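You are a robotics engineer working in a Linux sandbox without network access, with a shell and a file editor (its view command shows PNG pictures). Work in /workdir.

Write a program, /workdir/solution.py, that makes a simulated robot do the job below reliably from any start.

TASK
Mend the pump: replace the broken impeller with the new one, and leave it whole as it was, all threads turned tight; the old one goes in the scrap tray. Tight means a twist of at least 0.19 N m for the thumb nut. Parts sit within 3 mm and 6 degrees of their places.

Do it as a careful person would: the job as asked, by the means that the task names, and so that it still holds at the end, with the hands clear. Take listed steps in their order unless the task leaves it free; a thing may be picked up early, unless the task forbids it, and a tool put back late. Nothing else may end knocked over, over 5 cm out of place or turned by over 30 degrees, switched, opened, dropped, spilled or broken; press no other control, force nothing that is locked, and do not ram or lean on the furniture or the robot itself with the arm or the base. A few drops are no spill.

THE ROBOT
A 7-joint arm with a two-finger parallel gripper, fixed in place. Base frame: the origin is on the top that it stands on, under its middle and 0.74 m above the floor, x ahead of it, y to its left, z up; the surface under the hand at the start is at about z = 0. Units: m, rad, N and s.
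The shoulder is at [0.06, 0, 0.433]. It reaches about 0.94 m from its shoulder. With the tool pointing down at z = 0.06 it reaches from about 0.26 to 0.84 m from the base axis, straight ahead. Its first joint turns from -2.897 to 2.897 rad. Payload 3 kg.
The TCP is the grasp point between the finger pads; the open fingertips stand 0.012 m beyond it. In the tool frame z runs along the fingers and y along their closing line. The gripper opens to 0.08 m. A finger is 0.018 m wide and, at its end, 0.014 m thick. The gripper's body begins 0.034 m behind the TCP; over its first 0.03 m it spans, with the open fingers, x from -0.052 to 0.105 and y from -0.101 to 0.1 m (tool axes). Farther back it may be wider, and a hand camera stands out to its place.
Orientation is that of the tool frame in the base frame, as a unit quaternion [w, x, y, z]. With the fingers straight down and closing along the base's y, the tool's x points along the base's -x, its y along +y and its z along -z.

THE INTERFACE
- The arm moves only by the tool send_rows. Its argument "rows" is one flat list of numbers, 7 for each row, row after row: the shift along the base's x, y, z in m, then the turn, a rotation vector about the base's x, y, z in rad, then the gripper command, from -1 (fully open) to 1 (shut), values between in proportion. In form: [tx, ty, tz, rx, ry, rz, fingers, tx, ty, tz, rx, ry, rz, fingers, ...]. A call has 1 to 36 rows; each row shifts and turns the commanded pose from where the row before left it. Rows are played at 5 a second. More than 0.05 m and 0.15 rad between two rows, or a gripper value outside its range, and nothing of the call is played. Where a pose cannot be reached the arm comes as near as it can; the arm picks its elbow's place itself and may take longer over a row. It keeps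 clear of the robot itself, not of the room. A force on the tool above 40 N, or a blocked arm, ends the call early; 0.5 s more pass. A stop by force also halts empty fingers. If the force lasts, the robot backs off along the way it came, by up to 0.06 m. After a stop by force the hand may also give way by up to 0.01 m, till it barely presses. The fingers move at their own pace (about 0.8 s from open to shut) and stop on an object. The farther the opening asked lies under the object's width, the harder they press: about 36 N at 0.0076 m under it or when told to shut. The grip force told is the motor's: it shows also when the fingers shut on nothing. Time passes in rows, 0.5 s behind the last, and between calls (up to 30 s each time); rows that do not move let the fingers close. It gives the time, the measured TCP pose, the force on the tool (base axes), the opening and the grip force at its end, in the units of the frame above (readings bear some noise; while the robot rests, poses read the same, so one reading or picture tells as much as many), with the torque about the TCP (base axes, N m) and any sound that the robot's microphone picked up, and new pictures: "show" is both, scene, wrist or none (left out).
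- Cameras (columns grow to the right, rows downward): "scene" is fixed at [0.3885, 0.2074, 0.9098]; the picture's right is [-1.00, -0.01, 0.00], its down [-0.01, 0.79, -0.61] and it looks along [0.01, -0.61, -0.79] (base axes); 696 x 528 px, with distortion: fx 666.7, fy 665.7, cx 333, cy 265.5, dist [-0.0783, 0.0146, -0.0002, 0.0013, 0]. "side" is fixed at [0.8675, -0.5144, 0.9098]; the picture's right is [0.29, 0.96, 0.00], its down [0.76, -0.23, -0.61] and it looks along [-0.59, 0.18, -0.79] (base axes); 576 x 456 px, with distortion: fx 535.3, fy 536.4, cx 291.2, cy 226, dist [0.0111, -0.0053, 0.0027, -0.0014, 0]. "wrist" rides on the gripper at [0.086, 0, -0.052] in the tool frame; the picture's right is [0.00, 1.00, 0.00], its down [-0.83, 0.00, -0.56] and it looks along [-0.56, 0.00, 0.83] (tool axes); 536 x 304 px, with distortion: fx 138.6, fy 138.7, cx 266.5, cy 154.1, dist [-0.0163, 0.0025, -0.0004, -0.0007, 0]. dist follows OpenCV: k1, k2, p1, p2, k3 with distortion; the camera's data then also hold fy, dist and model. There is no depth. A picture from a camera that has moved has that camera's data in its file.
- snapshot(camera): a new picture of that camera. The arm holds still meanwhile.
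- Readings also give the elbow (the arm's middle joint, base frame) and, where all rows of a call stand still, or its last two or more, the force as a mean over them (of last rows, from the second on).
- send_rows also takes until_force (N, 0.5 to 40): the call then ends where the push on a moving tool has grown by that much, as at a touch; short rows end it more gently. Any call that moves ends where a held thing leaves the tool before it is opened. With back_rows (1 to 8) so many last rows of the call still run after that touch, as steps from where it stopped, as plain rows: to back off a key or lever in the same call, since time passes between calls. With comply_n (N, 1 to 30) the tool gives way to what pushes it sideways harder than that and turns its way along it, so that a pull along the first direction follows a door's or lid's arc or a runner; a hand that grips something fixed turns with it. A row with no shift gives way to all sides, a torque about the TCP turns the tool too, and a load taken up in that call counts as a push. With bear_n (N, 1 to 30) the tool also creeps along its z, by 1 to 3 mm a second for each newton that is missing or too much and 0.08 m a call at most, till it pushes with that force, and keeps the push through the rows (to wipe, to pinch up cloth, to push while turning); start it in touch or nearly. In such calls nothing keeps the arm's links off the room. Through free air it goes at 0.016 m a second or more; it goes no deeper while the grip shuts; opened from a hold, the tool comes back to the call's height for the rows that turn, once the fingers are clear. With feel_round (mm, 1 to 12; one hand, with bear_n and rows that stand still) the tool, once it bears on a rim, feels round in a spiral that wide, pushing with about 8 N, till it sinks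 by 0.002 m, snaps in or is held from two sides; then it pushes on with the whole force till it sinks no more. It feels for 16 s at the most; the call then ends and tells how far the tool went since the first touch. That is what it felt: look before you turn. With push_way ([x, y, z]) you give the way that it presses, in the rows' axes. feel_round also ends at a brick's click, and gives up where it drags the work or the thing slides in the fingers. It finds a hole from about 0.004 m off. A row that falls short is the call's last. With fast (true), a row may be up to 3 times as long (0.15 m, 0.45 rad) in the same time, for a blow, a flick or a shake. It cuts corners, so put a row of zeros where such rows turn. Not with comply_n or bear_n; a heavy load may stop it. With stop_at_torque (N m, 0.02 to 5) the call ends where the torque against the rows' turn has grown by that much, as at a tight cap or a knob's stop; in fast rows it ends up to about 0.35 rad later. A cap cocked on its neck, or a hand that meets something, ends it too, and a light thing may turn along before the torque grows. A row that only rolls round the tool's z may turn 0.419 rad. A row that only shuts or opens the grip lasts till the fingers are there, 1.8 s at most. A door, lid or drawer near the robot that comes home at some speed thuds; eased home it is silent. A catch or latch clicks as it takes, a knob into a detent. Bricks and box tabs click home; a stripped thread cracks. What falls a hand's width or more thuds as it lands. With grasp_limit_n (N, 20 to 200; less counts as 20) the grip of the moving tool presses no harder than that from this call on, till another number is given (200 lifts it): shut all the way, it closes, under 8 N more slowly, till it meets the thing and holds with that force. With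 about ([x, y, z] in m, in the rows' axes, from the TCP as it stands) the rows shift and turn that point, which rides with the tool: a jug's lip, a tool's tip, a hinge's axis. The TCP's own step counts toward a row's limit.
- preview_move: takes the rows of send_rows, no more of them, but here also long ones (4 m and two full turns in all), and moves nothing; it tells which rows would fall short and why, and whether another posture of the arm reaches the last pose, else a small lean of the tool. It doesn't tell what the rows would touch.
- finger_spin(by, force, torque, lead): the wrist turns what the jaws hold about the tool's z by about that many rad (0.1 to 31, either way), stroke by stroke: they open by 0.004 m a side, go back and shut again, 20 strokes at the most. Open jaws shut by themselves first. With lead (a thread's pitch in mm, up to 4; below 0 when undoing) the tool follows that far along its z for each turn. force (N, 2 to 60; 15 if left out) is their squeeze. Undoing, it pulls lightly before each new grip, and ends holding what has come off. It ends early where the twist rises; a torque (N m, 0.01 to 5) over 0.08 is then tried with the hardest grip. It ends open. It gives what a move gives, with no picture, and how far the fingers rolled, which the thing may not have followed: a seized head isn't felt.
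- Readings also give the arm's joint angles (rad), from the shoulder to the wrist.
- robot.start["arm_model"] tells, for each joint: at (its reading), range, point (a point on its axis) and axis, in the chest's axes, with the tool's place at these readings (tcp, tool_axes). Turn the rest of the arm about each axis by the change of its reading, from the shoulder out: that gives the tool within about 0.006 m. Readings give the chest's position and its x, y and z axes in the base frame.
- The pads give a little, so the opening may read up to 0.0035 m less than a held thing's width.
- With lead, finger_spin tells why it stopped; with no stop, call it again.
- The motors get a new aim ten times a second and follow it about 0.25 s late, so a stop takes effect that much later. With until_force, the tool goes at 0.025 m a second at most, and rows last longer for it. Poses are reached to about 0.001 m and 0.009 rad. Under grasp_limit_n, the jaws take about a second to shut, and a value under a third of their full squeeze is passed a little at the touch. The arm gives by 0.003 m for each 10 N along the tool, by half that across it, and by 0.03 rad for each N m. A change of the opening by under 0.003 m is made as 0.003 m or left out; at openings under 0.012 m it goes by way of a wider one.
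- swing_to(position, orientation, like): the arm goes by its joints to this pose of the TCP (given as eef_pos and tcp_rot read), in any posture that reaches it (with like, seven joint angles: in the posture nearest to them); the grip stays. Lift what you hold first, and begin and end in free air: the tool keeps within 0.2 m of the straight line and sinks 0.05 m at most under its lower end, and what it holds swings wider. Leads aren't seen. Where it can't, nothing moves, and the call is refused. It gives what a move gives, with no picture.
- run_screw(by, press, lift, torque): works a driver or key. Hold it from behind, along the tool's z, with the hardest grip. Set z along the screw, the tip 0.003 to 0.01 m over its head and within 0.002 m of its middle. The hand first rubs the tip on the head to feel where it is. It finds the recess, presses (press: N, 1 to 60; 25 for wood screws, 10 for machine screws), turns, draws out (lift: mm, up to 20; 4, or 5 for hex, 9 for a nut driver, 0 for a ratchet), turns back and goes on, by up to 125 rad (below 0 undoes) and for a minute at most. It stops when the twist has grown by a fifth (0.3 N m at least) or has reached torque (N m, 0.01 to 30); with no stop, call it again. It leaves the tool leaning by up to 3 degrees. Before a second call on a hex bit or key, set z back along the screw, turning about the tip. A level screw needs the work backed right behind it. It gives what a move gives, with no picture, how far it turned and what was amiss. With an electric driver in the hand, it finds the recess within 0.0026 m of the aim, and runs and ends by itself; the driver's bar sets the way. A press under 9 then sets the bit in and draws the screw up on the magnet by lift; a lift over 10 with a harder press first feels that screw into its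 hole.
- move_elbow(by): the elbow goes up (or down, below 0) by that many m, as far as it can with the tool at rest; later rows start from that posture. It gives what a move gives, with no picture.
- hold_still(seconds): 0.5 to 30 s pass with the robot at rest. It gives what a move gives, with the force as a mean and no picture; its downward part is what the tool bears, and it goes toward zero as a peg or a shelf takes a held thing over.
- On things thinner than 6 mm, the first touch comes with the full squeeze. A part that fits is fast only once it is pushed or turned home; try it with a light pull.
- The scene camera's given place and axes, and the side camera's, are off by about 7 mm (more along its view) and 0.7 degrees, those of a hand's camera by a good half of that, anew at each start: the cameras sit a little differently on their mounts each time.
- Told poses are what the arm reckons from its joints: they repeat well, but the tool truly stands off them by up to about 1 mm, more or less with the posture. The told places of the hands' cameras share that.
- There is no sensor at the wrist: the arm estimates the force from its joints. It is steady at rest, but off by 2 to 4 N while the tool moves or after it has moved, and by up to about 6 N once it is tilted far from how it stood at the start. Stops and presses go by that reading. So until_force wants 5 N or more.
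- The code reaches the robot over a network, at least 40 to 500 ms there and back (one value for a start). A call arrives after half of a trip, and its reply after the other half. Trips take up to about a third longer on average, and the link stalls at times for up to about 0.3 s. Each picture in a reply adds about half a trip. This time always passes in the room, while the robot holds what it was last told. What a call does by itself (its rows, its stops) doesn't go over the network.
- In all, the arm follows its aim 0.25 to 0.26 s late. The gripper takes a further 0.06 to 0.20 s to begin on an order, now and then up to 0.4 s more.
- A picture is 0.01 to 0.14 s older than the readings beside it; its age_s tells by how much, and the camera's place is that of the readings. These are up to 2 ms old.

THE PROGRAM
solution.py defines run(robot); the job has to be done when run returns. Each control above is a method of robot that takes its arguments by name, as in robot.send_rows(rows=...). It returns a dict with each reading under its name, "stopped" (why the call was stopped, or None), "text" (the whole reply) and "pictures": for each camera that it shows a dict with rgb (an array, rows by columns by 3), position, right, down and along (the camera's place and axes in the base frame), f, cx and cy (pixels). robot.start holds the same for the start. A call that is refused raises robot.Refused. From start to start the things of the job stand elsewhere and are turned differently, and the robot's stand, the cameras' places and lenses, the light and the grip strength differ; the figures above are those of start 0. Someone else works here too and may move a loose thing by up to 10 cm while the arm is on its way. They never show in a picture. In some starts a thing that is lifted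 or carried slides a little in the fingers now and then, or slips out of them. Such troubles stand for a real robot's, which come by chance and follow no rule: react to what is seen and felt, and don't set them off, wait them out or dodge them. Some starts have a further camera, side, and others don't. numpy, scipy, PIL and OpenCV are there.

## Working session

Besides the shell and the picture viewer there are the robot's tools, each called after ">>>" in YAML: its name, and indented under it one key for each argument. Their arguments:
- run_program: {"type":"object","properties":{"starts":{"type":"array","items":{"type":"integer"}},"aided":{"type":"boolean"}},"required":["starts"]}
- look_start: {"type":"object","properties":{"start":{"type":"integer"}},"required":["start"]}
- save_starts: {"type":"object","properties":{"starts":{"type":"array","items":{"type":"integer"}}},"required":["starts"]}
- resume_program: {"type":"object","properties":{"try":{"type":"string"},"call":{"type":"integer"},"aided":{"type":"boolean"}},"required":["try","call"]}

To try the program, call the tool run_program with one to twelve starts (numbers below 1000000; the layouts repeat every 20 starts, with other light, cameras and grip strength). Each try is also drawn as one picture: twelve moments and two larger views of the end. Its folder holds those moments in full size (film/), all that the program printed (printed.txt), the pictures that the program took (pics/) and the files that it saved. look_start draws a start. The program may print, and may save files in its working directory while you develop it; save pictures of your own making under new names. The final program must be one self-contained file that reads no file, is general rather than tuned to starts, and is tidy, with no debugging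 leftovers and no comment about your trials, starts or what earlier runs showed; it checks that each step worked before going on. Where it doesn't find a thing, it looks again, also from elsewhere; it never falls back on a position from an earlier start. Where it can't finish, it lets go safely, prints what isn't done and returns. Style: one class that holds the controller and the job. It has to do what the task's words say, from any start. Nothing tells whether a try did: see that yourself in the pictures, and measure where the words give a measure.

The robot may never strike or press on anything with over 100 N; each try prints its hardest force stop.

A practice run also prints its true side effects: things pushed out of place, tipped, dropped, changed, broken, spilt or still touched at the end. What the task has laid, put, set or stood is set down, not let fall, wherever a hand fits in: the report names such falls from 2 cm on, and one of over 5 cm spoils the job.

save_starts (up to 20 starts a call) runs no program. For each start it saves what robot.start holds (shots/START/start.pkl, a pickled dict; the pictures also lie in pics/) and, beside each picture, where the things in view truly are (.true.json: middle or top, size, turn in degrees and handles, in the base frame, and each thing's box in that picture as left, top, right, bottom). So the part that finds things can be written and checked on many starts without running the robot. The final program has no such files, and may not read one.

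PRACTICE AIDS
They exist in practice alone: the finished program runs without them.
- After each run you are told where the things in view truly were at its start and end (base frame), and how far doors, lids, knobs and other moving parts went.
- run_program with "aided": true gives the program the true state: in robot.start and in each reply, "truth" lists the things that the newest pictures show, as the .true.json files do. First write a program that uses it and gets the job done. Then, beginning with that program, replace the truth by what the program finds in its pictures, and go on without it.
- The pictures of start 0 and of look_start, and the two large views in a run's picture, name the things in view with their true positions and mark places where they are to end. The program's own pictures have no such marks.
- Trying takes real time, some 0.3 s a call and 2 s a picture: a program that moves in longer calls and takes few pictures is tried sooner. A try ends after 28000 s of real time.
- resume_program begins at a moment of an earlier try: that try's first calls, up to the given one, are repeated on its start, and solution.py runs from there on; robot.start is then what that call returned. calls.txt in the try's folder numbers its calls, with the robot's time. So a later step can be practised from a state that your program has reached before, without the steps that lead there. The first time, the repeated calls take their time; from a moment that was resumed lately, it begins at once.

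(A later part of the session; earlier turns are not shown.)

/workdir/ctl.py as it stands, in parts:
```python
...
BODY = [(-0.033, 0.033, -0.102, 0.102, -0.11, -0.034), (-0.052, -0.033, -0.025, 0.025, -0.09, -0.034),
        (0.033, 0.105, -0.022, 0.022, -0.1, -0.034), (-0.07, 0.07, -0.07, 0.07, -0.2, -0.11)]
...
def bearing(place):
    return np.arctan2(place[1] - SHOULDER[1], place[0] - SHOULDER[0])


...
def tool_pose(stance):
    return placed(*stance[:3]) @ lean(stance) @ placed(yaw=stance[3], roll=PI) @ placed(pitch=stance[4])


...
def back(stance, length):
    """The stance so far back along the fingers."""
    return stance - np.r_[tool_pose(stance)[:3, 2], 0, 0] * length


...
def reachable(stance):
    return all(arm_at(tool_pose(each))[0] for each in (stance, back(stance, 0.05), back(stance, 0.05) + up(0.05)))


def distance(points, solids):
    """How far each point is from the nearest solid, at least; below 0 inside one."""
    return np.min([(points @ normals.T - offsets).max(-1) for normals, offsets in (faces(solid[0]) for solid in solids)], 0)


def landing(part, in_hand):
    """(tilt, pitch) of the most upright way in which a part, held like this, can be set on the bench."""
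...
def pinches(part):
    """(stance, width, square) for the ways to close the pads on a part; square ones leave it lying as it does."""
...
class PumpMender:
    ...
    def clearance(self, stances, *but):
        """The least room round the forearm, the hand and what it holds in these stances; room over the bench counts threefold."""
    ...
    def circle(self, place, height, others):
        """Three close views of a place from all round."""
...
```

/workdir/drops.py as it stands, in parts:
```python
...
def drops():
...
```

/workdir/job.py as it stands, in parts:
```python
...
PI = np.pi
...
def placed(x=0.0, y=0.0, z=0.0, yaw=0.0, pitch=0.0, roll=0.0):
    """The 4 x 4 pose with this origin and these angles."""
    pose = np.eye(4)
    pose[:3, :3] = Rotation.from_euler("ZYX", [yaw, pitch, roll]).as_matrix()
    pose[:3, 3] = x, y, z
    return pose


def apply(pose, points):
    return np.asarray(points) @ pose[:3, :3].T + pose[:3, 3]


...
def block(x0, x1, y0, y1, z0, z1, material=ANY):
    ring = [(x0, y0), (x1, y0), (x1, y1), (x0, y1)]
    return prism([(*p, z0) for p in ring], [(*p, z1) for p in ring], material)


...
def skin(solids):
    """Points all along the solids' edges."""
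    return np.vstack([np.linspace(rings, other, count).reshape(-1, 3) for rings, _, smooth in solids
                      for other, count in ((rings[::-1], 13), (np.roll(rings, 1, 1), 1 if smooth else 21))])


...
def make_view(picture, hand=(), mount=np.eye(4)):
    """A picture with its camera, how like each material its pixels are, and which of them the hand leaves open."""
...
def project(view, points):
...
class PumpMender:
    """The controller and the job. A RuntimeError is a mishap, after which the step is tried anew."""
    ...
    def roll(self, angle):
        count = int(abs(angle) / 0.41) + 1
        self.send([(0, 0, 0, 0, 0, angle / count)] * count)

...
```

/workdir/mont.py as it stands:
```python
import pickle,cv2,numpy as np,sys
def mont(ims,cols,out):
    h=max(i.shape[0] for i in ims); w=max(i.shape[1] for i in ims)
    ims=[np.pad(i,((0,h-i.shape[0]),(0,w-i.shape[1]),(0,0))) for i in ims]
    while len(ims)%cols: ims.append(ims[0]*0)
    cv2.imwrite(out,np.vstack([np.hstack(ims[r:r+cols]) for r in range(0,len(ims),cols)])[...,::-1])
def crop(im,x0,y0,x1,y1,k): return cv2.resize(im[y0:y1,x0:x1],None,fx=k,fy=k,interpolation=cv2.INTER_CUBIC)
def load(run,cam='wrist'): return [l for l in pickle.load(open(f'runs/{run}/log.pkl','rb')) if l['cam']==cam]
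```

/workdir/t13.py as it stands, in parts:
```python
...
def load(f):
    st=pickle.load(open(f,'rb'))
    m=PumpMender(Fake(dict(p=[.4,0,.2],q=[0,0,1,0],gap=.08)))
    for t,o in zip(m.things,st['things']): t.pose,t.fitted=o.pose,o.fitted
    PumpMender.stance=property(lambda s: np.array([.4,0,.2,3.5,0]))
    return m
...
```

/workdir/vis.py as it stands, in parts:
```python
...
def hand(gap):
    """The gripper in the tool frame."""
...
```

```bash
cd /workdir; awk '/^#371 /,/^#399 /' runs/022_start47/log.txt | grep -v "snap \|  fit\|reaches\|  = " | sed 's/ F=\[[^]]*\] Tz=[-0-9.]*//' | cut -c1-200; for s in 50 56 57; do echo == $s; grep -A60 "^> set_right housing" runs/022_start$s/log.txt | grep -v "snap \|  fit\|reaches\|  = " | sed 's/ F=\[[^]]*\] Tz=[-0-9.]*//' | cut -c1-140 | uniq | head -24;  grep -B2 "^> set_right housing" runs/022_start$s/log.txt | head -2; done; python - <<'E'
from drops import *
for d in drops():
    if 'hous' in d['name']: print(d['msg'])
E
grep -h "truth \[('pump housing" runs/02[012]*/log.txt | uniq | cut -c1-80
```

```text
      clumps [(0.3, [0.654, -0.054, 0.036])]
      tumbled 0.47 (0.6541,-0.0366,0.0488,-35.8) tilt 127
      truth [('pump housing', [0.666, -0.056, 0.023], 127)]
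> set_right housing
#373 send14  t=1033.2 p=[0.6542, -0.029, 0.1023] y=273 pi=10 q=[-0.9  1.9 -2.2] gap=0.0718 
#374 send17 {'until_force': 6} t=1037.6 p=[0.6533, -0.0383, 0.0532] y=273 pi=10 q=[-0.8  1.9 -2.3] gap=0.0718 
#375 send1  t=1039.5 p=[0.6536, -0.0376, 0.0532] y=273 pi=10 q=[-0.9  1.9 -2.2] gap=0.057 
#376 send6 {'until_force': 15} t=1041.8 p=[0.6542, -0.0354, 0.0826] y=273 pi=10 q=[-0.9  1.9 -2.2] gap=0.057 
#377 send1  t=1042.9 p=[0.6535, -0.0358, 0.1008] y=273 pi=10 q=[-0.9  1.9 -2.2] gap=0.057 
> put_down 
> feel_in_hand 
      true in hand [ 12. -12.  33.] tilt 127
      in_hand [-2.5  0.   5. ] [ 0.68 -0.    0.74]
      true in hand [ 12. -12.  33.] tilt 127
      true in hand [ 12. -12.  33.] tilt 127
      true in hand [ 12. -12.  33.] tilt 127
#383 send12  t=1051.2 p=[0.6203, 0.07, 0.0753] y=255 pi=70 q=[-0.9  1.4 -0.9] gap=0.0566 
#384 send1  t=1052.4 p=[0.621, 0.0706, 0.0673] y=255 pi=70 q=[-0.9  1.4 -0.9] gap=0.0566 
#385 send7 {'until_force': 6} t=1054.8 p=[0.6209, 0.0713, 0.0542] y=255 pi=70 q=[-0.8  1.3 -0.9] gap=0.057 stopped in row 7: the force on the tool changed by as much as was asked; the commanded pose n
#386 send3 {'until_force': 6} t=1056.3 p=[0.6208, 0.0715, 0.0542] y=255 pi=70 q=[-0.8  1.3 -0.9] gap=0.0566 stopped in row 2: the force on the tool changed by as much as was asked; the commanded pose 
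#387 send1  t=1057.8 p=[0.6208, 0.0715, 0.0542] y=255 pi=70 q=[-0.8  1.3 -0.9] gap=0.073 
#388 send3  t=1059.4 p=[0.6313, 0.1119, 0.0701] y=255 pi=70 q=[-0.8  1.2 -0.9] gap=0.073 
> hunt housing
#389 send7  t=1061.7 p=[0.6313, 0.1114, 0.2004] y=255 pi=70 q=[-0.9  1.4 -1. ] gap=0.073 
      clumps [(0.34, [0.62, 0.043, 0.036]), (0.21, [0.52, -0.232, 0.012]), (0.11, [0.435, -0.247, 0.072])]
> examine housing
#393 send29  t=1072.5 p=[0.6207, 0.0439, 0.125] y=95 pi=-0 q=[-1.1  2.   0.8] gap=0.0798 
#395 send19  t=1078.4 p=[0.619, 0.0423, 0.1262] y=216 pi=0 q=[-1.   2.  -1.3] gap=0.0798 
#397 send19  t=1084.4 p=[0.6197, 0.043, 0.1262] y=336 pi=0 q=[-0.8  2.1 -3.3] gap=0.0798 
      clumps [(0.29, [0.625, 0.038, 0.048])]
      tumbled 0.46 (0.6164,0.0533,0.0484,-2.7) tilt 127
      truth [('pump housing', [0.636, 0.044, 0.023], 127)]
> set_right housing
#400 send6  t=1115.3 p=[0.6108, 0.0593, 0.102] y=306 pi=10 q=[-0.8  2.1 -2.7] gap=0.0718 
#401 send17 {'until_force': 6} t=1119.7 p=[0.6181, 0.0522, 0.0528] y=307 pi=10 q=[-0.7  2.  -2.8] gap=0.0718 
#402 send1  t=1121.6 p=[0.618, 0.0524, 0.053] y=307 pi=10 q=[-0.7  2.  -2.8] gap=0.0566 
#403 send6 {'until_force': 15} t=1123.8 p=[0.6166, 0.0545, 0.0834] y=307 pi=10 q=[-0.7  2.1 -2.8] gap=0.0566 
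#404 send1  t=1125.0 p=[0.6157, 0.0544, 0.0999] y=307 pi=10 q=[-0.8  2.1 -2.7] gap=0.0566 
> put_down 
> feel_in_hand 
      true in hand [ 12. -11.  32.] tilt 127
      in_hand [-2.7  0.   4.6] [ 0.68 -0.    0.74]
      true in hand [ 12. -11.  32.] tilt 127
      true in hand [ 12. -11.  32.] tilt 127
      true in hand [ 12. -11.  32.] tilt 127
INJECT housing
#410 send12  t=1133.2 p=[0.685, -0.064, 0.1558] y=286 pi=38 q=[-1.1  2.  -2.2] gap=0.0688 
#411 send1  t=1134.9 p=[0.6851, -0.0642, 0.1757] y=286 pi=38 q=[-1.1  2.  -2.2] gap=0.0 
#412 send1  t=1136.1 p=[0.685, -0.0642, 0.1756] y=286 pi=38 q=[-1.1  2.  -2.2] gap=0.0 
! put_down  the housing slipped out of the fingers
! set_right housing the housing slipped out of the fingers
! take_off housing the housing slipped out of the fingers
> back_off 
#413 send1  t=1138.0 p=[0.685, -0.0642, 0.1756] y=286 pi=38 q=[-1.1  2.  -2.2] gap=0.073 
> take_off housing
> hunt housing
#414 send3  t=1139.6 p=[0.6848, -0.0648, 0.2] y=286 pi=38 q=[-1.2  2.  -2.2] gap=0.073 
      clumps [(0.28, [0.806, -0.13, 0.048]), (0.19, [0.521, -0.24, 0.012]), (0.13, [0.431, -0.25, 0.072])]
> examine housing
#418 send30  t=1150.6 p=[0.7976, -0.129, 0.1694] y=92 pi=0 q=[-1.2  1.2  0.9] gap=0.0798 
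#419 send1  t=1151.8 p=[0.7997, -0.1275, 0.1382] y=92 pi=-0 q=[-1.2  1.2  0.9] gap=0.0798 
#421 send19  t=1157.7 p=[0.7997, -0.1291, 0.1377] y=213 pi=-0 q=[-1.1  1.2 -1.2] gap=0.0798 
#423 send19  t=1163.7 p=[0.7992, -0.1294, 0.1375] y=332 pi=-0 q=[-1.   1.2 -3.2] gap=0.0798 
      clumps [(0.27, [0.811, -0.13, 0.048])]
      tumbled 0.46 (0.8294,-0.1301,0.0485,-45.6) tilt 127
      truth [('pump housing', [0.809, -0.122, 0.023], 127)]
> set_right housing
! set_right housing the housing leaves no room for the fingers
! take_off housing the housing leaves no room for the fingers
> back_off 
#425 send1  t=1196.1 p=[0.7995, -0.1295, 0.1379] y=332 pi=-0 q=[-1.   1.2 -3.2] gap=0.076 
#426 send2  t=1197.5 p=[0.7992, -0.1292, 0.1594] y=332 pi=-0 q=[-1.   1.2 -3.2] gap=0.076 
> take_off housing
> hunt housing
#427 send3  t=1199.1 p=[0.7991, -0.129, 0.2008] y=332 pi=-0 q=[-1.   1.2 -3.2] gap=0.076 
      clumps [(0.24, [0.814, -0.13, 0.048]), (0.19, [0.429, -0.24, 0.06]), (0.18, [0.524, -0.24, 0.012])]
> examine housing
#431 send30  t=1210.3 p=[0.799, -0.1289, 0.2001] y=126 pi=-0 q=[-1.3  1.2  0.3] gap=0.0798 
#432 send9  t=1213.3 p=[0.7994, -0.128, 0.138] y=78 pi=0 q=[-1.2  1.2  1.1] gap=0.0798 
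#434 send18  t=1219.1 p=[0.7998, -0.1282, 0.1385] y=199 pi=-0 q=[-1.1  1.2 -0.9] gap=0.0798 
#436 send19  t=1225.0 p=[0.7992, -0.1278, 0.1376] y=318 pi=-0 q=[-1.   1.2 -3. ] gap=0.0798 
      clumps [(0.27, [0.809, -0.13, 0.048])]
      tumbled 0.42 (0.8293,-0.1302,0.0480,-45.6) tilt 127
      truth [('pump housing', [0.809, -0.122, 0.023], 127)]
> set_right housing
! set_right housing the housing leaves no room for the fingers
! take_off housing the housing leaves no room for the fingers
> back_off 
#438 send1  t=1255.4 p=[0.7992, -0.1279, 0.1376] y=318 pi=-0 q=[-1.   1.2 -3. ] gap=0.076 
#439 send2  t=1256.8 p=[0.7994, -0.1285, 0.16] y=318 pi=-0 q=[-1.   1.2 -3. ] gap=0.076 
> take_off housing
> hunt housing
#440 send3  t=1258.4 p=[0.7999, -0.1275, 0.2] y=318 pi=-0 q=[-1.   1.2 -3. ] gap=0.076 
      clumps [(0.24, [0.814, -0.13, 0.048]), (0.18, [0.429, -0.245, 0.06]), (0.18, [0.524, -0.235, 0.012])]
> examine housing
#444 send30  t=1269.4 p=[0.7997, -0.1282, 0.1998] y=113 pi=0 q=[-1.3  1.2  0.5] gap=0.0798 
#445 send4  t=1271.1 p=[0.7987, -0.1278, 0.1387] y=100 pi=0 q=[-1.2  1.2  0.8] gap=0.0798 
#447 send19  t=1277.1 p=[0.799, -0.1274, 0.1378] y=219 pi=0 q=[-1.1  1.2 -1.3] gap=0.0798 
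#449 send19  t=1283.0 p=[0.799, -0.1277, 0.1385] y=339 pi=-0 q=[-1.   1.2 -3.4] gap=0.0798 
      clumps [(0.27, [0.809, -0.13, 0.048])]
      tumbled 0.44 (0.8293,-0.1302,0.0485,-45.7) tilt 126
      truth [('pump housing', [0.809, -0.122, 0.023], 127)]
> set_right housing
! set_right housing the housing leaves no room for the fingers
! take_off housing the housing leaves no room for the fingers
> back_off 
#451 send1  t=1312.0 p=[0.799, -0.1277, 0.1374] y=339 pi=-0 q=[-1.   1.2 -3.4] gap=0.076 
#452 send2  t=1313.3 p=[0.7986, -0.1276, 0.1598] y=339 pi=-0 q=[-1.   1.2 -3.4] gap=0.076 
> take_off housing
> hunt housing
#453 send3  t=1314.9 p=[0.7986, -0.1272, 0.2005] y=339 pi=-0 q=[-1.1  1.2 -3.4] gap=0.076 
      clumps [(0.24, [0.814, -0.13, 0.048]), (0.18, [0.429, -0.245, 0.06]), (0.12, [0.624, -0.17, 0.108])]
> examine housing
#457 send30  t=1325.9 p=[0.7991, -0.1275, 0.2003] y=136 pi=-0 q=[-1.3  1.2  0.1] gap=0.0798 
#458 send10  t=1329.0 p=[0.7991, -0.127, 0.1382] y=82 pi=0 q=[-1.2  1.2  1.1] gap=0.0798 
#460 send19  t=1335.0 p=[0.7992, -0.1275, 0.1386] y=202 pi=0 q=[-1.1  1.2 -1. ] gap=0.0798 
#462 send19  t=1341.0 p=[0.7988, -0.127, 0.138] y=322 pi=-0 q=[-1.   1.2 -3.1] gap=0.0798 
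      clumps [(0.27, [0.809, -0.13, 0.048])]
      tumbled 0.41 (0.8291,-0.1303,0.0482,-45.7) tilt 127
      truth [('pump housing', [0.809, -0.122, 0.023], 127)]
> set_right housing
! set_right housing the housing leaves no room for the fingers
! take_off housing the housing leaves no room for the fingers
> back_off 
#464 send1  t=1373.3 p=[0.7988, -0.127, 0.138] y=322 pi=-0 q=[-1.   1.2 -3.1] gap=0.076 
#465 send2  t=1374.8 p=[0.7984, -0.1274, 0.1595] y=322 pi=-0 q=[-1.   1.2 -3.1] gap=0.076 
> take_off housing
> hunt housing
#466 send3  t=1376.5 p=[0.7989, -0.1276, 0.2004] y=322 pi=0 q=[-1.   1.2 -3.1] gap=0.076 
      clumps [(0.24, [0.814, -0.13, 0.048]), (0.19, [0.429, -0.245, 0.06]), (0.18, [0.524, -0.235, 0.012])]
> examine housing
#470 send30  t=1387.5 p=[0.7989, -0.1273, 0.2] y=116 pi=0 q=[-1.3  1.2  0.5] gap=0.0798 
#471 send7  t=1389.9 p=[0.7988, -0.1287, 0.1375] y=83 pi=-0 q=[-1.2  1.2  1.1] gap=0.0798 
#473 send19  t=1396.0 p=[0.7989, -0.1265, 0.1385] y=203 pi=0 q=[-1.1  1.2 -1. ] gap=0.0798 
#475 send19  t=1402.0 p=[0.7988, -0.1278, 0.1381] y=323 pi=-0 q=[-1.   1.2 -3.1] gap=0.0798 
      clumps [(0.27, [0.809, -0.13, 0.048])]
      tumbled 0.42 (0.8292,-0.1302,0.0482,-45.7) tilt 127
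      truth [('pump housing', [0.809, -0.122, 0.023], 127)]
> set_right housing
! set_right housing the housing leaves no room for the fingers
! take_off housing the housing leaves no room for the fingers
> back_off 
#477 send1  t=1433.0 p=[0.7987, -0.1279, 0.138] y=322 pi=-0 q=[-1.   1.2 -3.1] gap=0.076 
#478 send2  t=1434.4 p=[0.7987, -0.1281, 0.1597] y=322 pi=-0 q=[-1.   1.2 -3.1] gap=0.076 
> take_off housing
> hunt housing
#479 send3  t=1435.9 p=[0.7996, -0.1276, 0.2004] y=322 pi=-0 q=[-1.1  1.2 -3.1] gap=0.076 
      clumps [(0.24, [0.814, -0.13, 0.048]), (0.18, [0.524, -0.235, 0.012]), (0.18, [0.429, -0.245, 0.06])]
> examine housing
#483 send30  t=1446.9 p=[0.7985, -0.1275, 0.2] y=119 pi=-0 q=[-1.3  1.2  0.4] gap=0.0798 
#484 send8  t=1449.5 p=[0.7989, -0.1283, 0.1388] y=78 pi=0 q=[-1.2  1.2  1.2] gap=0.0798 
#486 send19  t=1455.7 p=[0.7993, -0.1274, 0.1377] y=198 pi=0 q=[-1.1  1.1 -0.9] gap=0.0798 
#488 send19  t=1461.8 p=[0.7992, -0.1284, 0.1378] y=318 pi=-0 q=[-1.   1.2 -3. ] gap=0.0798 
      clumps [(0.27, [0.809, -0.13, 0.048])]
      tumbled 0.42 (0.8292,-0.1304,0.0479,-45.7) tilt 127
      truth [('pump housing', [0.809, -0.122, 0.023], 127)]
> set_right housing
! set_right housing the housing leaves no room for the fingers
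! take_off housing the housing leaves no room for the fingers
> back_off 
#490 send1  t=1493.2 p=[0.7993, -0.128, 0.1377] y=318 pi=-0 q=[-1.   1.2 -3. ] gap=0.076 
#491 send2  t=1494.6 p=[0.7992, -0.1281, 0.1599] y=318 pi=-0 q=[-1.   1.2 -3. ] gap=0.076 
> take_off housing
> hunt housing
#492 send3  t=1496.2 p=[0.7994, -0.1279, 0.2005] y=318 pi=-0 q=[-1.1  1.2 -3. ] gap=0.076 
      clumps [(0.24, [0.814, -0.13, 0.048]), (0.18, [0.524, -0.235, 0.012]), (0.18, [0.429, -0.245, 0.06])]
> examine housing
#496 send30  t=1507.5 p=[0.7997, -0.128, 0.2001] y=114 pi=-0 q=[-1.3  1.2  0.5] gap=0.0798 
#497 send3  t=1509.2 p=[0.799, -0.1283, 0.1387] y=107 pi=0 q=[-1.2  1.1  0.7] gap=0.0798 
#499 send19  t=1515.0 p=[0.7988, -0.128, 0.1382] y=227 pi=-0 q=[-1.1  1.2 -1.4] gap=0.0798 
#501 send19  t=1521.2 p=[0.7985, -0.1277, 0.1377] y=347 pi=0 q=[-1.   1.2 -3.5] gap=0.0798 
      clumps [(0.28, [0.809, -0.13, 0.048])]
      tumbled 0.4 (0.8293,-0.1302,0.0485,-45.3) tilt 127
      truth [('pump housing', [0.809, -0.122, 0.023], 127)]
> set_right housing
! set_right housing the housing leaves no room for the fingers
! take_off housing the housing leaves no room for the fingers
> back_off 
#503 send1  t=1551.4 p=[0.7987, -0.1276, 0.1373] y=347 pi=0 q=[-1.   1.2 -3.5] gap=0.076 
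#504 send2  t=1552.8 p=[0.7984, -0.1283, 0.1605] y=347 pi=0 q=[-1.   1.2 -3.5] gap=0.076 
#505 send7  t=1555.2 p=[0.7988, -0.1278, 0.2991] y=347 pi=0 q=[-1.1  1.2 -3.5] gap=0.076 
END [('pump', '(0.5003,-0.1096,0.0000,179.9)'), ('scrap tray', '(0.2489,-0.1055,0.0000,44.1)'), ('leaflet', '(0.3140,-0.4640,0.0000,179.4)'), ('thumb nut', '(0.4966,0.0423,0.0000,0.0)'), ('thumb nut',
== 50
> set_right housing
#335 send12  t=713.3 p=[0.5956, -0.496, 0.0622] y=280 pi=50 q=[-0.9  1.6 -1.6] gap=0.0718 
#336 send17 {'until_force': 6} t=717.5 p=[0.602, -0.533, 0.0295] y=280 pi=50 q=[-0.8  1.4 -1.6] gap=0.0718 
#337 send1  t=719.3 p=[0.6021, -0.5329, 0.0298] y=280 pi=50 q=[-0.8  1.4 -1.6] gap=0.0572 
#338 send6 {'until_force': 15} t=721.3 p=[0.5998, -0.5223, 0.0546] y=280 pi=50 q=[-0.9  1.5 -1.6] gap=0.0572 
#339 send3  t=722.7 p=[0.6002, -0.5219, 0.0996] y=280 pi=50 q=[-0.9  1.6 -1.6] gap=0.0572 
> put_down 
> feel_in_hand 
      true in hand [14. -5. -3.] tilt 90
      in_hand [23.2 -0.1 28.3] [-0.64  0.   -0.77]
      true in hand [14. -5. -3.] tilt 90
#345 send24  t=731.2 p=[0.3815, -0.667, 0.0596] y=169 pi=-35 q=[ 0.1  1.4 -1.9] gap=0.0572 
#346 send1  t=732.2 p=[0.3822, -0.666, 0.0505] y=168 pi=-35 q=[ 0.1  1.4 -1.9] gap=0.0572 
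#347 send7 {'until_force': 6} t=734.4 p=[0.3812, -0.6668, 0.0378] y=169 pi=-35 q=[ 0.1  1.4 -1.9] gap=0.0572 stopped in row 7: the force on 
#348 send3 {'until_force': 6} t=735.8 p=[0.3814, -0.6664, 0.0378] y=169 pi=-35 q=[ 0.1  1.4 -1.9] gap=0.0572 stopped in row 3: the force on 
#349 send1  t=737.0 p=[0.3814, -0.6663, 0.0377] y=169 pi=-35 q=[ 0.1  1.4 -1.9] gap=0.0733 
#350 send3  t=738.3 p=[0.3561, -0.6606, 0.0742] y=168 pi=-35 q=[ 0.1  1.5 -1.9] gap=0.0733 
      settle 7 ['0.46(0.3805,-0.6655,0.0000,97.5)']
> scrap broken impeller
#352 send8  t=741.6 p=[0.3819, -0.4666, 0.1385] y=165 pi=0 q=[-0.4  2.1 -1. ] gap=0.0286 
#353 send1  t=742.5 p=[0.3815, -0.4662, 0.1211] y=165 pi=0 q=[-0.3  2.1 -1. ] gap=0.0286 
#354 send10 {'until_force': 6} t=745.3 p=[0.3822, -0.4659, 0.0926] y=165 pi=0 q=[-0.3  2.1 -1. ] gap=0.0286 
#355 send1  t=746.6 p=[0.3821, -0.4661, 0.0924] y=165 pi=0 q=[-0.3  2.1 -1. ] gap=0.0131 
#356 send6 {'until_force': 15} t=748.6 p=[0.3821, -0.4659, 0.1228] y=165 pi=-0 q=[-0.3  2.1 -1. ] gap=0.0131 
      tumbled 0.49 (0.6086,-0.5703,0.0294,10.5) tilt 90
      truth [('pump housing', [0.608, -0.541, 0.042], 90)]
== 56
> set_right housing
#207 send30  t=358.0 p=[0.2805, -0.4017, 0.1256] y=90 pi=32 q=[0.7 2.1 0.6] gap=0.0717 
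#208 send9  t=360.3 p=[0.2746, -0.4109, 0.0729] y=43 pi=40 q=[0.7 2.2 0.8] gap=0.0717 
#209 send17 {'until_force': 6} t=364.3 p=[0.2984, -0.3879, 0.0341] y=43 pi=40 q=[0.6 2.2 0.9] gap=0.0717 
#210 send1  t=365.7 p=[0.2984, -0.388, 0.034] y=43 pi=40 q=[0.6 2.2 0.9] gap=0.057 
#211 send6 {'until_force': 15} t=367.5 p=[0.2908, -0.3953, 0.0606] y=43 pi=40 q=[0.7 2.2 0.9] gap=0.057 
#212 send2  t=368.4 p=[0.2907, -0.3947, 0.0997] y=43 pi=40 q=[0.7 2.3 0.9] gap=0.057 
> put_down 
> feel_in_hand 
      true in hand [13. -5.  0.] tilt 90
      in_hand [27.6 -0.1 29.6] [-0.77  0.   -0.64]
      true in hand [13. -5.  0.] tilt 90
#218 send18  t=374.1 p=[0.3209, -0.6172, 0.0662] y=89 pi=-40 q=[-0.9  1.8  1.7] gap=0.057 
#219 send1  t=374.9 p=[0.3197, -0.618, 0.0569] y=89 pi=-40 q=[-0.9  1.8  1.7] gap=0.057 
#220 send7 {'until_force': 6} t=377.0 p=[0.3208, -0.6174, 0.0415] y=89 pi=-40 q=[-0.8  1.8  1.6] gap=0.057 stopped in row 7: the force on th
#221 send2 {'until_force': 6} t=378.1 p=[0.3207, -0.6172, 0.0417] y=89 pi=-40 q=[-0.8  1.8  1.6] gap=0.057 stopped in row 2: the force on th
#222 send1  t=379.1 p=[0.3206, -0.6171, 0.0414] y=89 pi=-40 q=[-0.8  1.8  1.6] gap=0.0729 
#223 send3  t=380.2 p=[0.3207, -0.5881, 0.0761] y=89 pi=-40 q=[-0.9  2.   1.6] gap=0.0729 
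> hunt housing
#224 send7  t=382.2 p=[0.3211, -0.5879, 0.2] y=89 pi=-40 q=[-0.9  2.1  1.4] gap=0.0729 
      clumps [(0.3, [0.321, -0.62, 0.024]), (0.19, [0.146, -0.4, 0.024]), (0.1, [-0.019, -0.43, 0.108])]
> examine housing
#228 send12  t=386.9 p=[0.3205, -0.6212, 0.1141] y=44 pi=-0 q=[-0.   1.7  1.2] gap=0.0801 
#230 send19  t=391.6 p=[0.3201, -0.6189, 0.1143] y=164 pi=0 q=[ 0.4  1.7 -0.6] gap=0.0801 
      tumbled 0.42 (0.3282,-0.3605,0.0298,133.2) tilt 90
      truth [('pump housing', [0.303, -0.377, 0.042], 90)]
== 57
> set_right housing
#220 send30  t=409.8 p=[0.7018, -0.1068, 0.1259] y=133 pi=10 q=[0.3 1.6 0.7] gap=0.0719 
#221 send1  t=410.5 p=[0.7008, -0.1068, 0.1031] y=133 pi=10 q=[0.3 1.6 0.7] gap=0.0719 
#222 send17 {'until_force': 6} t=414.5 p=[0.6937, -0.0995, 0.0521] y=134 pi=10 q=[0.3 1.6 0.7] gap=0.0719 
#223 send1  t=416.1 p=[0.6937, -0.0996, 0.0514] y=134 pi=10 q=[0.3 1.6 0.7] gap=0.0567 
#224 send6 {'until_force': 15} t=417.9 p=[0.6954, -0.102, 0.0818] y=134 pi=10 q=[0.3 1.6 0.7] gap=0.0567 
#225 send1  t=418.7 p=[0.695, -0.1011, 0.0992] y=134 pi=10 q=[0.3 1.7 0.7] gap=0.0567 
> put_down 
> feel_in_hand 
      true in hand [ 12. -11.  30.] tilt 127
      in_hand [-2.4 -0.1  2.1] [0.69 0.01 0.73]
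      true in hand [ 12. -11.  30.] tilt 127
#231 send24  t=425.8 p=[0.68, 0.02, 0.0744] y=264 pi=70 q=[ 0.1  1.3 -0.6] gap=0.0567 
#232 send1  t=426.6 p=[0.6793, 0.0193, 0.0658] y=265 pi=70 q=[ 0.1  1.3 -0.5] gap=0.0567 
#233 send7 {'until_force': 6} t=428.4 p=[0.6795, 0.0185, 0.0543] y=265 pi=70 q=[ 0.1  1.3 -0.6] gap=0.0567 stopped in row 6: the force on th
#234 send3 {'until_force': 6} t=429.5 p=[0.6794, 0.019, 0.0546] y=265 pi=70 q=[ 0.1  1.3 -0.5] gap=0.0567 stopped in row 3: the force on the
#235 send1  t=430.6 p=[0.6791, 0.0191, 0.0543] y=265 pi=70 q=[ 0.1  1.3 -0.5] gap=0.0728 
#236 send4  t=432.0 p=[0.6822, 0.0607, 0.07] y=265 pi=70 q=[ 0.1  1.2 -0.6] gap=0.0728 
> hunt housing
#237 send7  t=434.0 p=[0.6823, 0.0613, 0.1993] y=265 pi=70 q=[ 0.2  1.4 -0.6] gap=0.0728 
      clumps [(0.26, [0.674, 0.053, 0.024]), (0.13, [0.564, 0.068, 0.108]), (0.11, [0.364, -0.202, 0.024])]
> examine housing
#241 send29  t=442.2 p=[0.6751, 0.0541, 0.1142] y=106 pi=-0 q=[0.1 1.9 1.4] gap=0.0797 
#243 send19  t=446.9 p=[0.6748, 0.0511, 0.1147] y=226 pi=0 q=[ 0.4  1.9 -0.4] gap=0.0797 
      tumbled 0.46 (0.6952,-0.1006,0.0482,-175.3) tilt 126
      truth [('pump housing', [0.675, -0.094, 0.023], 127)]
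housing B [ 181 -158   30] tilt 0 z [0.0, 0.06] 
housing P [  37 -243   30] tilt 0 z [0.0, 0.06] 
housing P [  17 -145   23] tilt 127 z [-0.058, 0.104] 
housing B [-260  -84   30] tilt 0 z [0.0, 0.06] 
housing P [-120 -239   23] tilt 127 z [-0.058, 0.104] 
housing B [  22 -250   30] tilt 0 z [0.0, 0.06] 
housing P [ -69 -131   42] tilt 90 z [-0.02, 0.105] 
housing B [ -42 -146   30] tilt 0 z [0.0, 0.06] 
housing B [ -57 -173   30] tilt 0 z [0.0, 0.06] 
housing B [ -96 -120   30] tilt 0 z [0.0, 0.06] 
      truth [('pump housing', [0.214, -0.329, 0.037], 120)]
      truth [('pump housing', [0.57, 0.507, 0.03], 0)]
      truth [('pump housing', [0.457, -0.6, 0.03], 0)]
      truth [('pump housing', [0.462, -0.345, 0.03], 0)]
      truth [('pump housing', [0.593, 0.487, 0.03], 0)]
      truth [('pump housing', [0.579, -0.236, 0.023], 127)]
      truth [('pump housing', [0.651, 0.048, 0.023], 127)]
      truth [('pump housing', [0.583, 0.067, 0.023], 127)]
      truth [('pump housing', [0.551, 0.078, 0.023], 127)]
      truth [('pump housing', [0.666, -0.056, 0.023], 127)]
      truth [('pump housing', [0.636, 0.044, 0.023], 127)]
      truth [('pump housing', [0.809, -0.122, 0.023], 127)]
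      truth [('pump housing', [0.544, -0.484, 0.03], 0)]
      truth [('pump housing', [0.5, -0.499, 0.03], 0)]
      truth [('pump housing', [0.608, -0.541, 0.042], 90)]
      truth [('pump housing', [0.303, -0.377, 0.042], 90)]
      truth [('pump housing', [0.316, -0.607, 0.03], 0)]
      truth [('pump housing', [0.308, -0.619, 0.03], 0)]
      truth [('pump housing', [0.675, -0.094, 0.023], 127)]
      truth [('pump housing', [0.684, 0.041, 0.03], 0)]
```

```bash
cd /workdir; cat > t14.py <<'E'
from t13 import *
m=load('runs/022_start47/snaps/state371.pkl') if 0 else None
import os
n=371
while not os.path.exists(f'runs/022_start47/snaps/state{n}.pkl'): n+=1
m=load(f'runs/022_start47/snaps/state{n}.pkl'); part=m.housing
print(part.pose.round(3)); np.save('v/h127.npy',part.pose)
O=[]
for st,w,sq in pinches(part):
    tilt,pitch=landing(part,np.linalg.inv(tool_pose(st))@part.pose)
    O.append((tilt,st,w,sq,pitch))
O.sort(key=lambda o:o[0])
for tilt,st,w,sq,pitch in O[:25]:
    m.opening=min(w+.014,.08); h=apply(np.linalg.inv(part.pose),st[:3])
    print(f'tilt {np.degrees(tilt):.0f} pick {np.degrees(st[4]):.0f} put {np.degrees(pitch):.0f} roll {np.degrees(st[3]-bearing(st)):.0f} h {h[2]*1e3:.0f} z {st[2]*1e3:.0f} w {w*1e3:.0f} sq {sq} room {m.clearance([back(st,l) for l in (0,.02,.05)],part)*1e3:.0f} reach {reachable(st)}')
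E
python t14.py
```

```text
[[ 0.624 -0.78   0.042  0.654]
 [-0.45  -0.403 -0.797 -0.037]
 [ 0.639  0.479 -0.602  0.049]
 [ 0.     0.     0.     1.   ]]
tilt 12 pick -45 put 70 roll 281 h 58 z 19 w 29 sq True room -94 reach False
tilt 12 pick -45 put 70 roll 281 h 57 z 15 w 29 sq True room -107 reach False
tilt 12 pick 70 put -45 roll 101 h 50 z 23 w 58 sq False room -44 reach False
tilt 12 pick 70 put -45 roll 100 h 47 z 21 w 58 sq False room -50 reach False
tilt 12 pick 70 put -45 roll 100 h 52 z 18 w 29 sq True room -59 reach False
tilt 12 pick 70 put -45 roll 101 h 55 z 20 w 29 sq True room -53 reach False
tilt 12 pick 70 put -45 roll 101 h 57 z 15 w 29 sq True room -68 reach False
tilt 12 pick 70 put -45 roll 100 h 45 z 26 w 58 sq False room -35 reach False
tilt 12 pick 70 put -45 roll 101 h 60 z 17 w 29 sq True room -62 reach False
tilt 17 pick 70 put -40 roll 99 h 35 z 32 w 58 sq True room -17 reach False
tilt 17 pick 65 put -45 roll 100 h 40 z 29 w 58 sq True room -11 reach False
tilt 17 pick 65 put -45 roll 100 h 45 z 26 w 58 sq False room -20 reach False
tilt 17 pick 65 put -45 roll 100 h 47 z 21 w 58 sq False room -37 reach False
tilt 17 pick 65 put -45 roll 100 h 52 z 18 w 29 sq True room -46 reach False
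tilt 17 pick 70 put -40 roll 100 h 42 z 24 w 58 sq False room -41 reach False
tilt 17 pick 65 put -45 roll 100 h 42 z 24 w 58 sq False room -28 reach False
tilt 17 pick 65 put -45 roll 101 h 50 z 23 w 58 sq False room -29 reach False
tilt 17 pick 65 put -45 roll 101 h 57 z 15 w 29 sq True room -55 reach False
tilt 17 pick 65 put -45 roll 101 h 60 z 17 w 29 sq True room -47 reach False
tilt 17 pick 70 put -40 roll 99 h 37 z 27 w 58 sq True room -32 reach False
tilt 17 pick 65 put -45 roll 101 h 55 z 20 w 29 sq True room -38 reach False
tilt 17 pick 70 put -40 roll 99 h 30 z 35 w 58 sq True room -8 reach False
tilt 17 pick 70 put -40 roll 100 h 40 z 29 w 58 sq True room -26 reach False
tilt 17 pick 70 put -40 roll 99 h 32 z 30 w 61 sq True room -23 reach False
tilt 22 pick 60 put -45 roll 100 h 44 z 27 w 58 sq False room -4 reach False
```

```bash
cd /workdir; sed -i 's/^for tilt,st,w,sq,pitch in O\[:25\]:/k=0\nfor tilt,st,w,sq,pitch in O:\n    m.opening=min(w+.014,.08)\n    if not sq or m.clearance([back(st,l) for l in (0,.02,.05)],part)<0: continue\n    k+=1\n    if k>22: break/' t14.py; python t14.py | tail -22
```

```text
tilt 67 pick 10 put 70 roll 277 h -2 z 54 w 58 sq True room 27 reach True
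tilt 72 pick 15 put 70 roll 277 h -3 z 53 w 58 sq True room 27 reach True
tilt 72 pick 15 put 70 roll 277 h 2 z 50 w 58 sq True room 23 reach True
tilt 77 pick 20 put 70 roll 277 h 2 z 48 w 61 sq True room 20 reach True
tilt 77 pick 20 put 70 roll 276 h -3 z 53 w 58 sq True room 26 reach True
tilt 77 pick 20 put 70 roll 277 h 2 z 50 w 58 sq True room 23 reach True
tilt 82 pick 25 put 70 roll 276 h -3 z 53 w 58 sq True room 25 reach True
tilt 82 pick 25 put 70 roll 277 h 2 z 50 w 58 sq True room 22 reach True
tilt 87 pick 30 put 70 roll 277 h 1 z 50 w 60 sq True room 22 reach True
tilt 87 pick 30 put 70 roll 276 h -4 z 53 w 58 sq True room 25 reach True
tilt 92 pick 35 put 70 roll 276 h -4 z 53 w 58 sq True room 25 reach False
tilt 97 pick -15 put -45 roll 97 h -3 z 53 w 58 sq True room 27 reach True
tilt 97 pick 40 put 70 roll 276 h -4 z 52 w 58 sq True room 24 reach False
tilt 102 pick 45 put 70 roll 276 h -4 z 52 w 58 sq True room 24 reach False
tilt 102 pick 45 put 70 roll 277 h 1 z 49 w 60 sq True room 21 reach False
tilt 102 pick -20 put -45 roll 97 h 2 z 48 w 61 sq True room 20 reach True
tilt 102 pick -20 put -45 roll 96 h -3 z 53 w 58 sq True room 26 reach True
tilt 102 pick -20 put -45 roll 97 h 2 z 50 w 58 sq True room 23 reach True
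tilt 107 pick 50 put 70 roll 276 h -4 z 51 w 58 sq True room 24 reach False
tilt 107 pick -25 put -45 roll 96 h -3 z 53 w 58 sq True room 25 reach True
tilt 107 pick -25 put -45 roll 97 h 2 z 50 w 58 sq True room 22 reach True
tilt 112 pick 55 put 70 roll 277 h 2 z 48 w 61 sq True room 20 reach False
```

```bash
cd /workdir; cat > t15.py <<'E'
from t13 import *
m=load('runs/022_start47/snaps/state372.pkl'); part=m.housing
points, body = apply(part.pose, skin(part.solids)), [block(*box) for box in BODY]
axis=part.pose[:3,2]; y0=np.arctan2(axis[1],axis[0])
for yaw,sg in ((y0+PI,1),(y0,-1)):
  for pitch in sg*np.radians([10,20,30,40,50,60]):
    for h in (.02,.03,.042,.05):
      st=np.array([*apply(part.pose,(0,0,h)),yaw,pitch]); tool=tool_pose(st); local=apply(np.linalg.inv(tool),points); x,y,z=local.T
      on,sw=y[(abs(x)<.005)&(abs(z-.002)<.0065)],y[(abs(x)<.012)&(z<.015)]
      d=distance(local[z<-.03],body); w=2*abs(sw).max(); m.opening=min(w+.014,.08)
      print(f'pitch {np.degrees(pitch):.0f} h {h} z {st[2]*1e3:.0f} pads {np.ptp(on)*1e3:.0f} swept {w*1e3:.0f} palm {d.min(initial=1)*1e3:.0f} at {(local[z<-.03][d.argmin()]*1e3).round() if len(d) else None} room {m.clearance([st],part)*1e3:.0f}')
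E
ls runs/022_start47/snaps/state37*; python t15.py
```

```text
runs/022_start47/snaps/state371.pklTraceback (most recent call last):
  File "/workdir/t15.py", line 2, in <module>
    m=load('runs/022_start47/snaps/state372.pkl'); part=m.housing
  File "/workdir/t13.py", line 7, in load
    st=pickle.load(open(f,'rb'))
                   ~~~~^^^^^^^^
FileNotFoundError: [Errno 2] No such file or directory: 'runs/022_start47/snaps/state372.pkl'
```

```bash
cd /workdir; sed -i 's/state372/state371/' t15.py; python t15.py
```

```text
pitch 10 h 0.02 z 37 pads 59 swept 89 palm -24 at [ -7.  33. -58.] room 5
pitch 10 h 0.03 z 31 pads 59 swept 89 palm -29 at [  2.  33. -63.] room -1
pitch 10 h 0.042 z 24 pads 30 swept 88 palm -26 at [  7.  33. -66.] room 0
pitch 10 h 0.05 z 19 pads 30 swept 56 palm -19 at [ 14.  33. -69.] room -1
pitch 20 h 0.02 z 37 pads 59 swept 89 palm -25 at [  3.  33. -59.] room -2
pitch 20 h 0.03 z 31 pads 59 swept 89 palm -26 at [  7.  33. -60.] room 1
pitch 20 h 0.042 z 24 pads 30 swept 59 palm -15 at [ 18.  33. -63.] room -1
pitch 20 h 0.05 z 19 pads 30 swept 56 palm -7 at [ 26.  33. -66.] room -2
pitch 30 h 0.02 z 37 pads 59 swept 89 palm -23 at [ 10.  33. -57.] room -1
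pitch 30 h 0.03 z 31 pads 59 swept 75 palm -16 at [ 17.  33. -58.] room -2
pitch 30 h 0.042 z 24 pads 30 swept 59 palm -4 at [ 37.  16. -40.] room -2
pitch 30 h 0.05 z 19 pads 30 swept 34 palm -6 at [ 45.  16. -41.] room -2
pitch 40 h 0.02 z 37 pads 59 swept 75 palm -16 at [ 17.  40. -52.] room 1
pitch 40 h 0.03 z 31 pads 59 swept 71 palm -7 at [ 26.  44. -42.] room -2
pitch 40 h 0.042 z 24 pads 30 swept 59 palm -3 at [ 44.  19. -38.] room -3
pitch 40 h 0.05 z 19 pads 30 swept 30 palm -3 at [ 52.  19. -37.] room -1
pitch 50 h 0.02 z 37 pads 59 swept 75 palm -9 at [ 24.  21. -43.] room -1
pitch 50 h 0.03 z 31 pads 59 swept 67 palm -2 at [ 38.  20. -36.] room -2
pitch 50 h 0.042 z 24 pads 30 swept 59 palm -1 at [ 51.  21. -36.] room -0
pitch 50 h 0.05 z 19 pads 30 swept 30 palm -1 at [ 54.  21. -36.] room -1
pitch 60 h 0.02 z 37 pads 59 swept 79 palm -2 at [ 31.  30. -36.] room -2
pitch 60 h 0.03 z 31 pads 59 swept 67 palm -0 at [ 40.  21. -34.] room -0
pitch 60 h 0.042 z 24 pads 30 swept 59 palm 2 at [ 53.  23. -32.] room -13
pitch 60 h 0.05 z 19 pads 30 swept 56 palm 3 at [ 62.  25. -31.] room -28
pitch -10 h 0.02 z 37 pads 59 swept 89 palm -24 at [  7. -33. -58.] room 5
pitch -10 h 0.03 z 31 pads 59 swept 89 palm -29 at [ -2. -33. -63.] room -1
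pitch -10 h 0.042 z 24 pads 30 swept 88 palm -26 at [ -7. -33. -66.] room 0
pitch -10 h 0.05 z 19 pads 30 swept 56 palm -19 at [-14. -33. -69.] room -1
pitch -20 h 0.02 z 37 pads 59 swept 89 palm -25 at [ -3. -33. -59.] room -2
pitch -20 h 0.03 z 31 pads 59 swept 89 palm -26 at [ -7. -33. -60.] room 1
pitch -20 h 0.042 z 24 pads 30 swept 59 palm -15 at [-18. -33. -63.] room -1
pitch -20 h 0.05 z 19 pads 30 swept 56 palm -7 at [-26. -33. -66.] room -2
pitch -30 h 0.02 z 37 pads 59 swept 89 palm -23 at [-10. -33. -57.] room -1
pitch -30 h 0.03 z 31 pads 59 swept 75 palm -16 at [-17. -33. -58.] room -2
pitch -30 h 0.042 z 24 pads 30 swept 59 palm -4 at [-37. -16. -40.] room -2
pitch -30 h 0.05 z 19 pads 30 swept 34 palm -7 at [-45. -16. -41.] room -13
pitch -40 h 0.02 z 37 pads 59 swept 75 palm -16 at [-17. -40. -52.] room -14
pitch -40 h 0.03 z 31 pads 59 swept 71 palm -7 at [-26. -44. -42.] room -32
pitch -40 h 0.042 z 24 pads 30 swept 59 palm -5 at [-44. -20. -41.] room -54
pitch -40 h 0.05 z 19 pads 30 swept 30 palm -5 at [-46. -20. -41.] room -68
pitch -50 h 0.02 z 37 pads 59 swept 75 palm -9 at [-24. -21. -43.] room -65
pitch -50 h 0.03 z 31 pads 59 swept 67 palm -4 at [-40. -21. -39.] room -83
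pitch -50 h 0.042 z 24 pads 30 swept 59 palm -4 at [-46. -21. -38.] room -105
pitch -50 h 0.05 z 19 pads 30 swept 30 palm 1 at [-53. -22. -33.] room -120
pitch -60 h 0.02 z 37 pads 59 swept 79 palm -2 at [-37. -23. -39.] room -111
pitch -60 h 0.03 z 31 pads 59 swept 67 palm -2 at [-42. -23. -37.] room -129
pitch -60 h 0.042 z 24 pads 30 swept 59 palm 2 at [-53. -23. -32.] room -151
pitch -60 h 0.05 z 19 pads 30 swept 56 palm 9 at [-61. -25. -32.] room -166
```

```bash
cd /workdir; cat job.py > solution.py; cat >> solution.py <<'E'

import pickle
def run(robot):
    m=PumpMender(robot); pic=robot.start['pictures']['scene']
    c,al,dn,rt=(np.array(pic[k]) for k in ('position','along','down','right'))
    out=[]
    for d,a,b in ((.42,0,0),(.42,PI/2,0),(.42,PI,0),(.42,-PI/2,0),(.42,0,-1.2)):
        P=np.eye(4); P[:3,:3]=Rotation.from_matrix(np.array([np.cross(al,dn),al,dn]).T).as_matrix(); P[:3,3]=c+d*al+.07*dn
        P=P@placed(roll=b)@placed(yaw=a)
        try: m.reading=robot.swing_to(position=P[:3,3].tolist(),orientation=np.roll(Rotation.from_matrix(P[:3,:3]).as_quat(),1).tolist())
        except robot.Refused as e: print(e); continue
        m.reading=robot.hold_still(seconds=.5)
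        out.append((m.tool,robot.snapshot(camera='scene')['pictures']['scene']))
    pickle.dump(out,open('hand.pkl','wb'))
E
```

```text
(no output)
```

>>> run_program:
  starts: [0]
  aided: true

```text
start 0: the program ran to its end; ended at 29 s after 15 calls; force stops 0; side effects: none; picture: runs/024_start0/film.png
truly, at the start (base frame, m): new impeller middle [0.48, -0.314, 0.013], turned 127.0 degrees; pump housing middle [0.427, -0.421, 0.09], turned 135.0 degrees; thumb nut middle [0.455, -0.47, 0.091], turned 135.0 degrees; thumb nut middle [0.379, -0.393, 0.091], turned 135.0 degrees; scrap top [0.114, -0.214, 0.004], turned 124.0 degrees; leaflet middle [0.274, -0.672, 0.133], turned 130.0 degrees; scrap tray middle [0.114, -0.214, 0.013], turned 124.0 degrees
truly, at the end (base frame, m): new impeller middle [0.48, -0.314, 0.013], turned 127.0 degrees; pump housing middle [0.427, -0.421, 0.09], turned 135.0 degrees; thumb nut middle [0.455, -0.47, 0.091], turned 135.0 degrees; thumb nut middle [0.379, -0.393, 0.091], turned 135.0 degrees; scrap top [0.114, -0.214, 0.004], turned 124.0 degrees
```

```bash
cd /workdir; cat > t16.py <<'E'
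from off import *
O=pickle.load(open('runs/024_start0/hand.pkl','rb')); ims=[]
for T,p in O:
    v=make_view(p); im=cv2.resize(p['rgb'],None,fx=2,fy=2,interpolation=cv2.INTER_CUBIC)
    for b in BODY:
        r=apply(T,block(*b)[0].reshape(-1,3)); px=(project(v,r)*2).astype(int)
        for i in range(4):
            for a,c in ((i,(i+1)%4),(4+i,4+(i+1)%4),(i,i+4)): cv2.line(im,tuple(px[a].tolist()),tuple(px[c].tolist()),(255,0,255),1)
    c=(project(v,apply(T,(0.02,0,-.06))[None])[0]*2).astype(int); cv2.circle(im,tuple((project(v,T[:3,3][None])[0]*2).astype(int).tolist()),3,(0,255,255),-1)
    im=cv2.copyMakeBorder(im,400,400,400,400,0); ims.append(im[c[1]+100:c[1]+700,c[0]+50:c[0]+750])
mont(ims[:4],2,'v/a.png')
E
python t16.py
```

```text
(no output)
```

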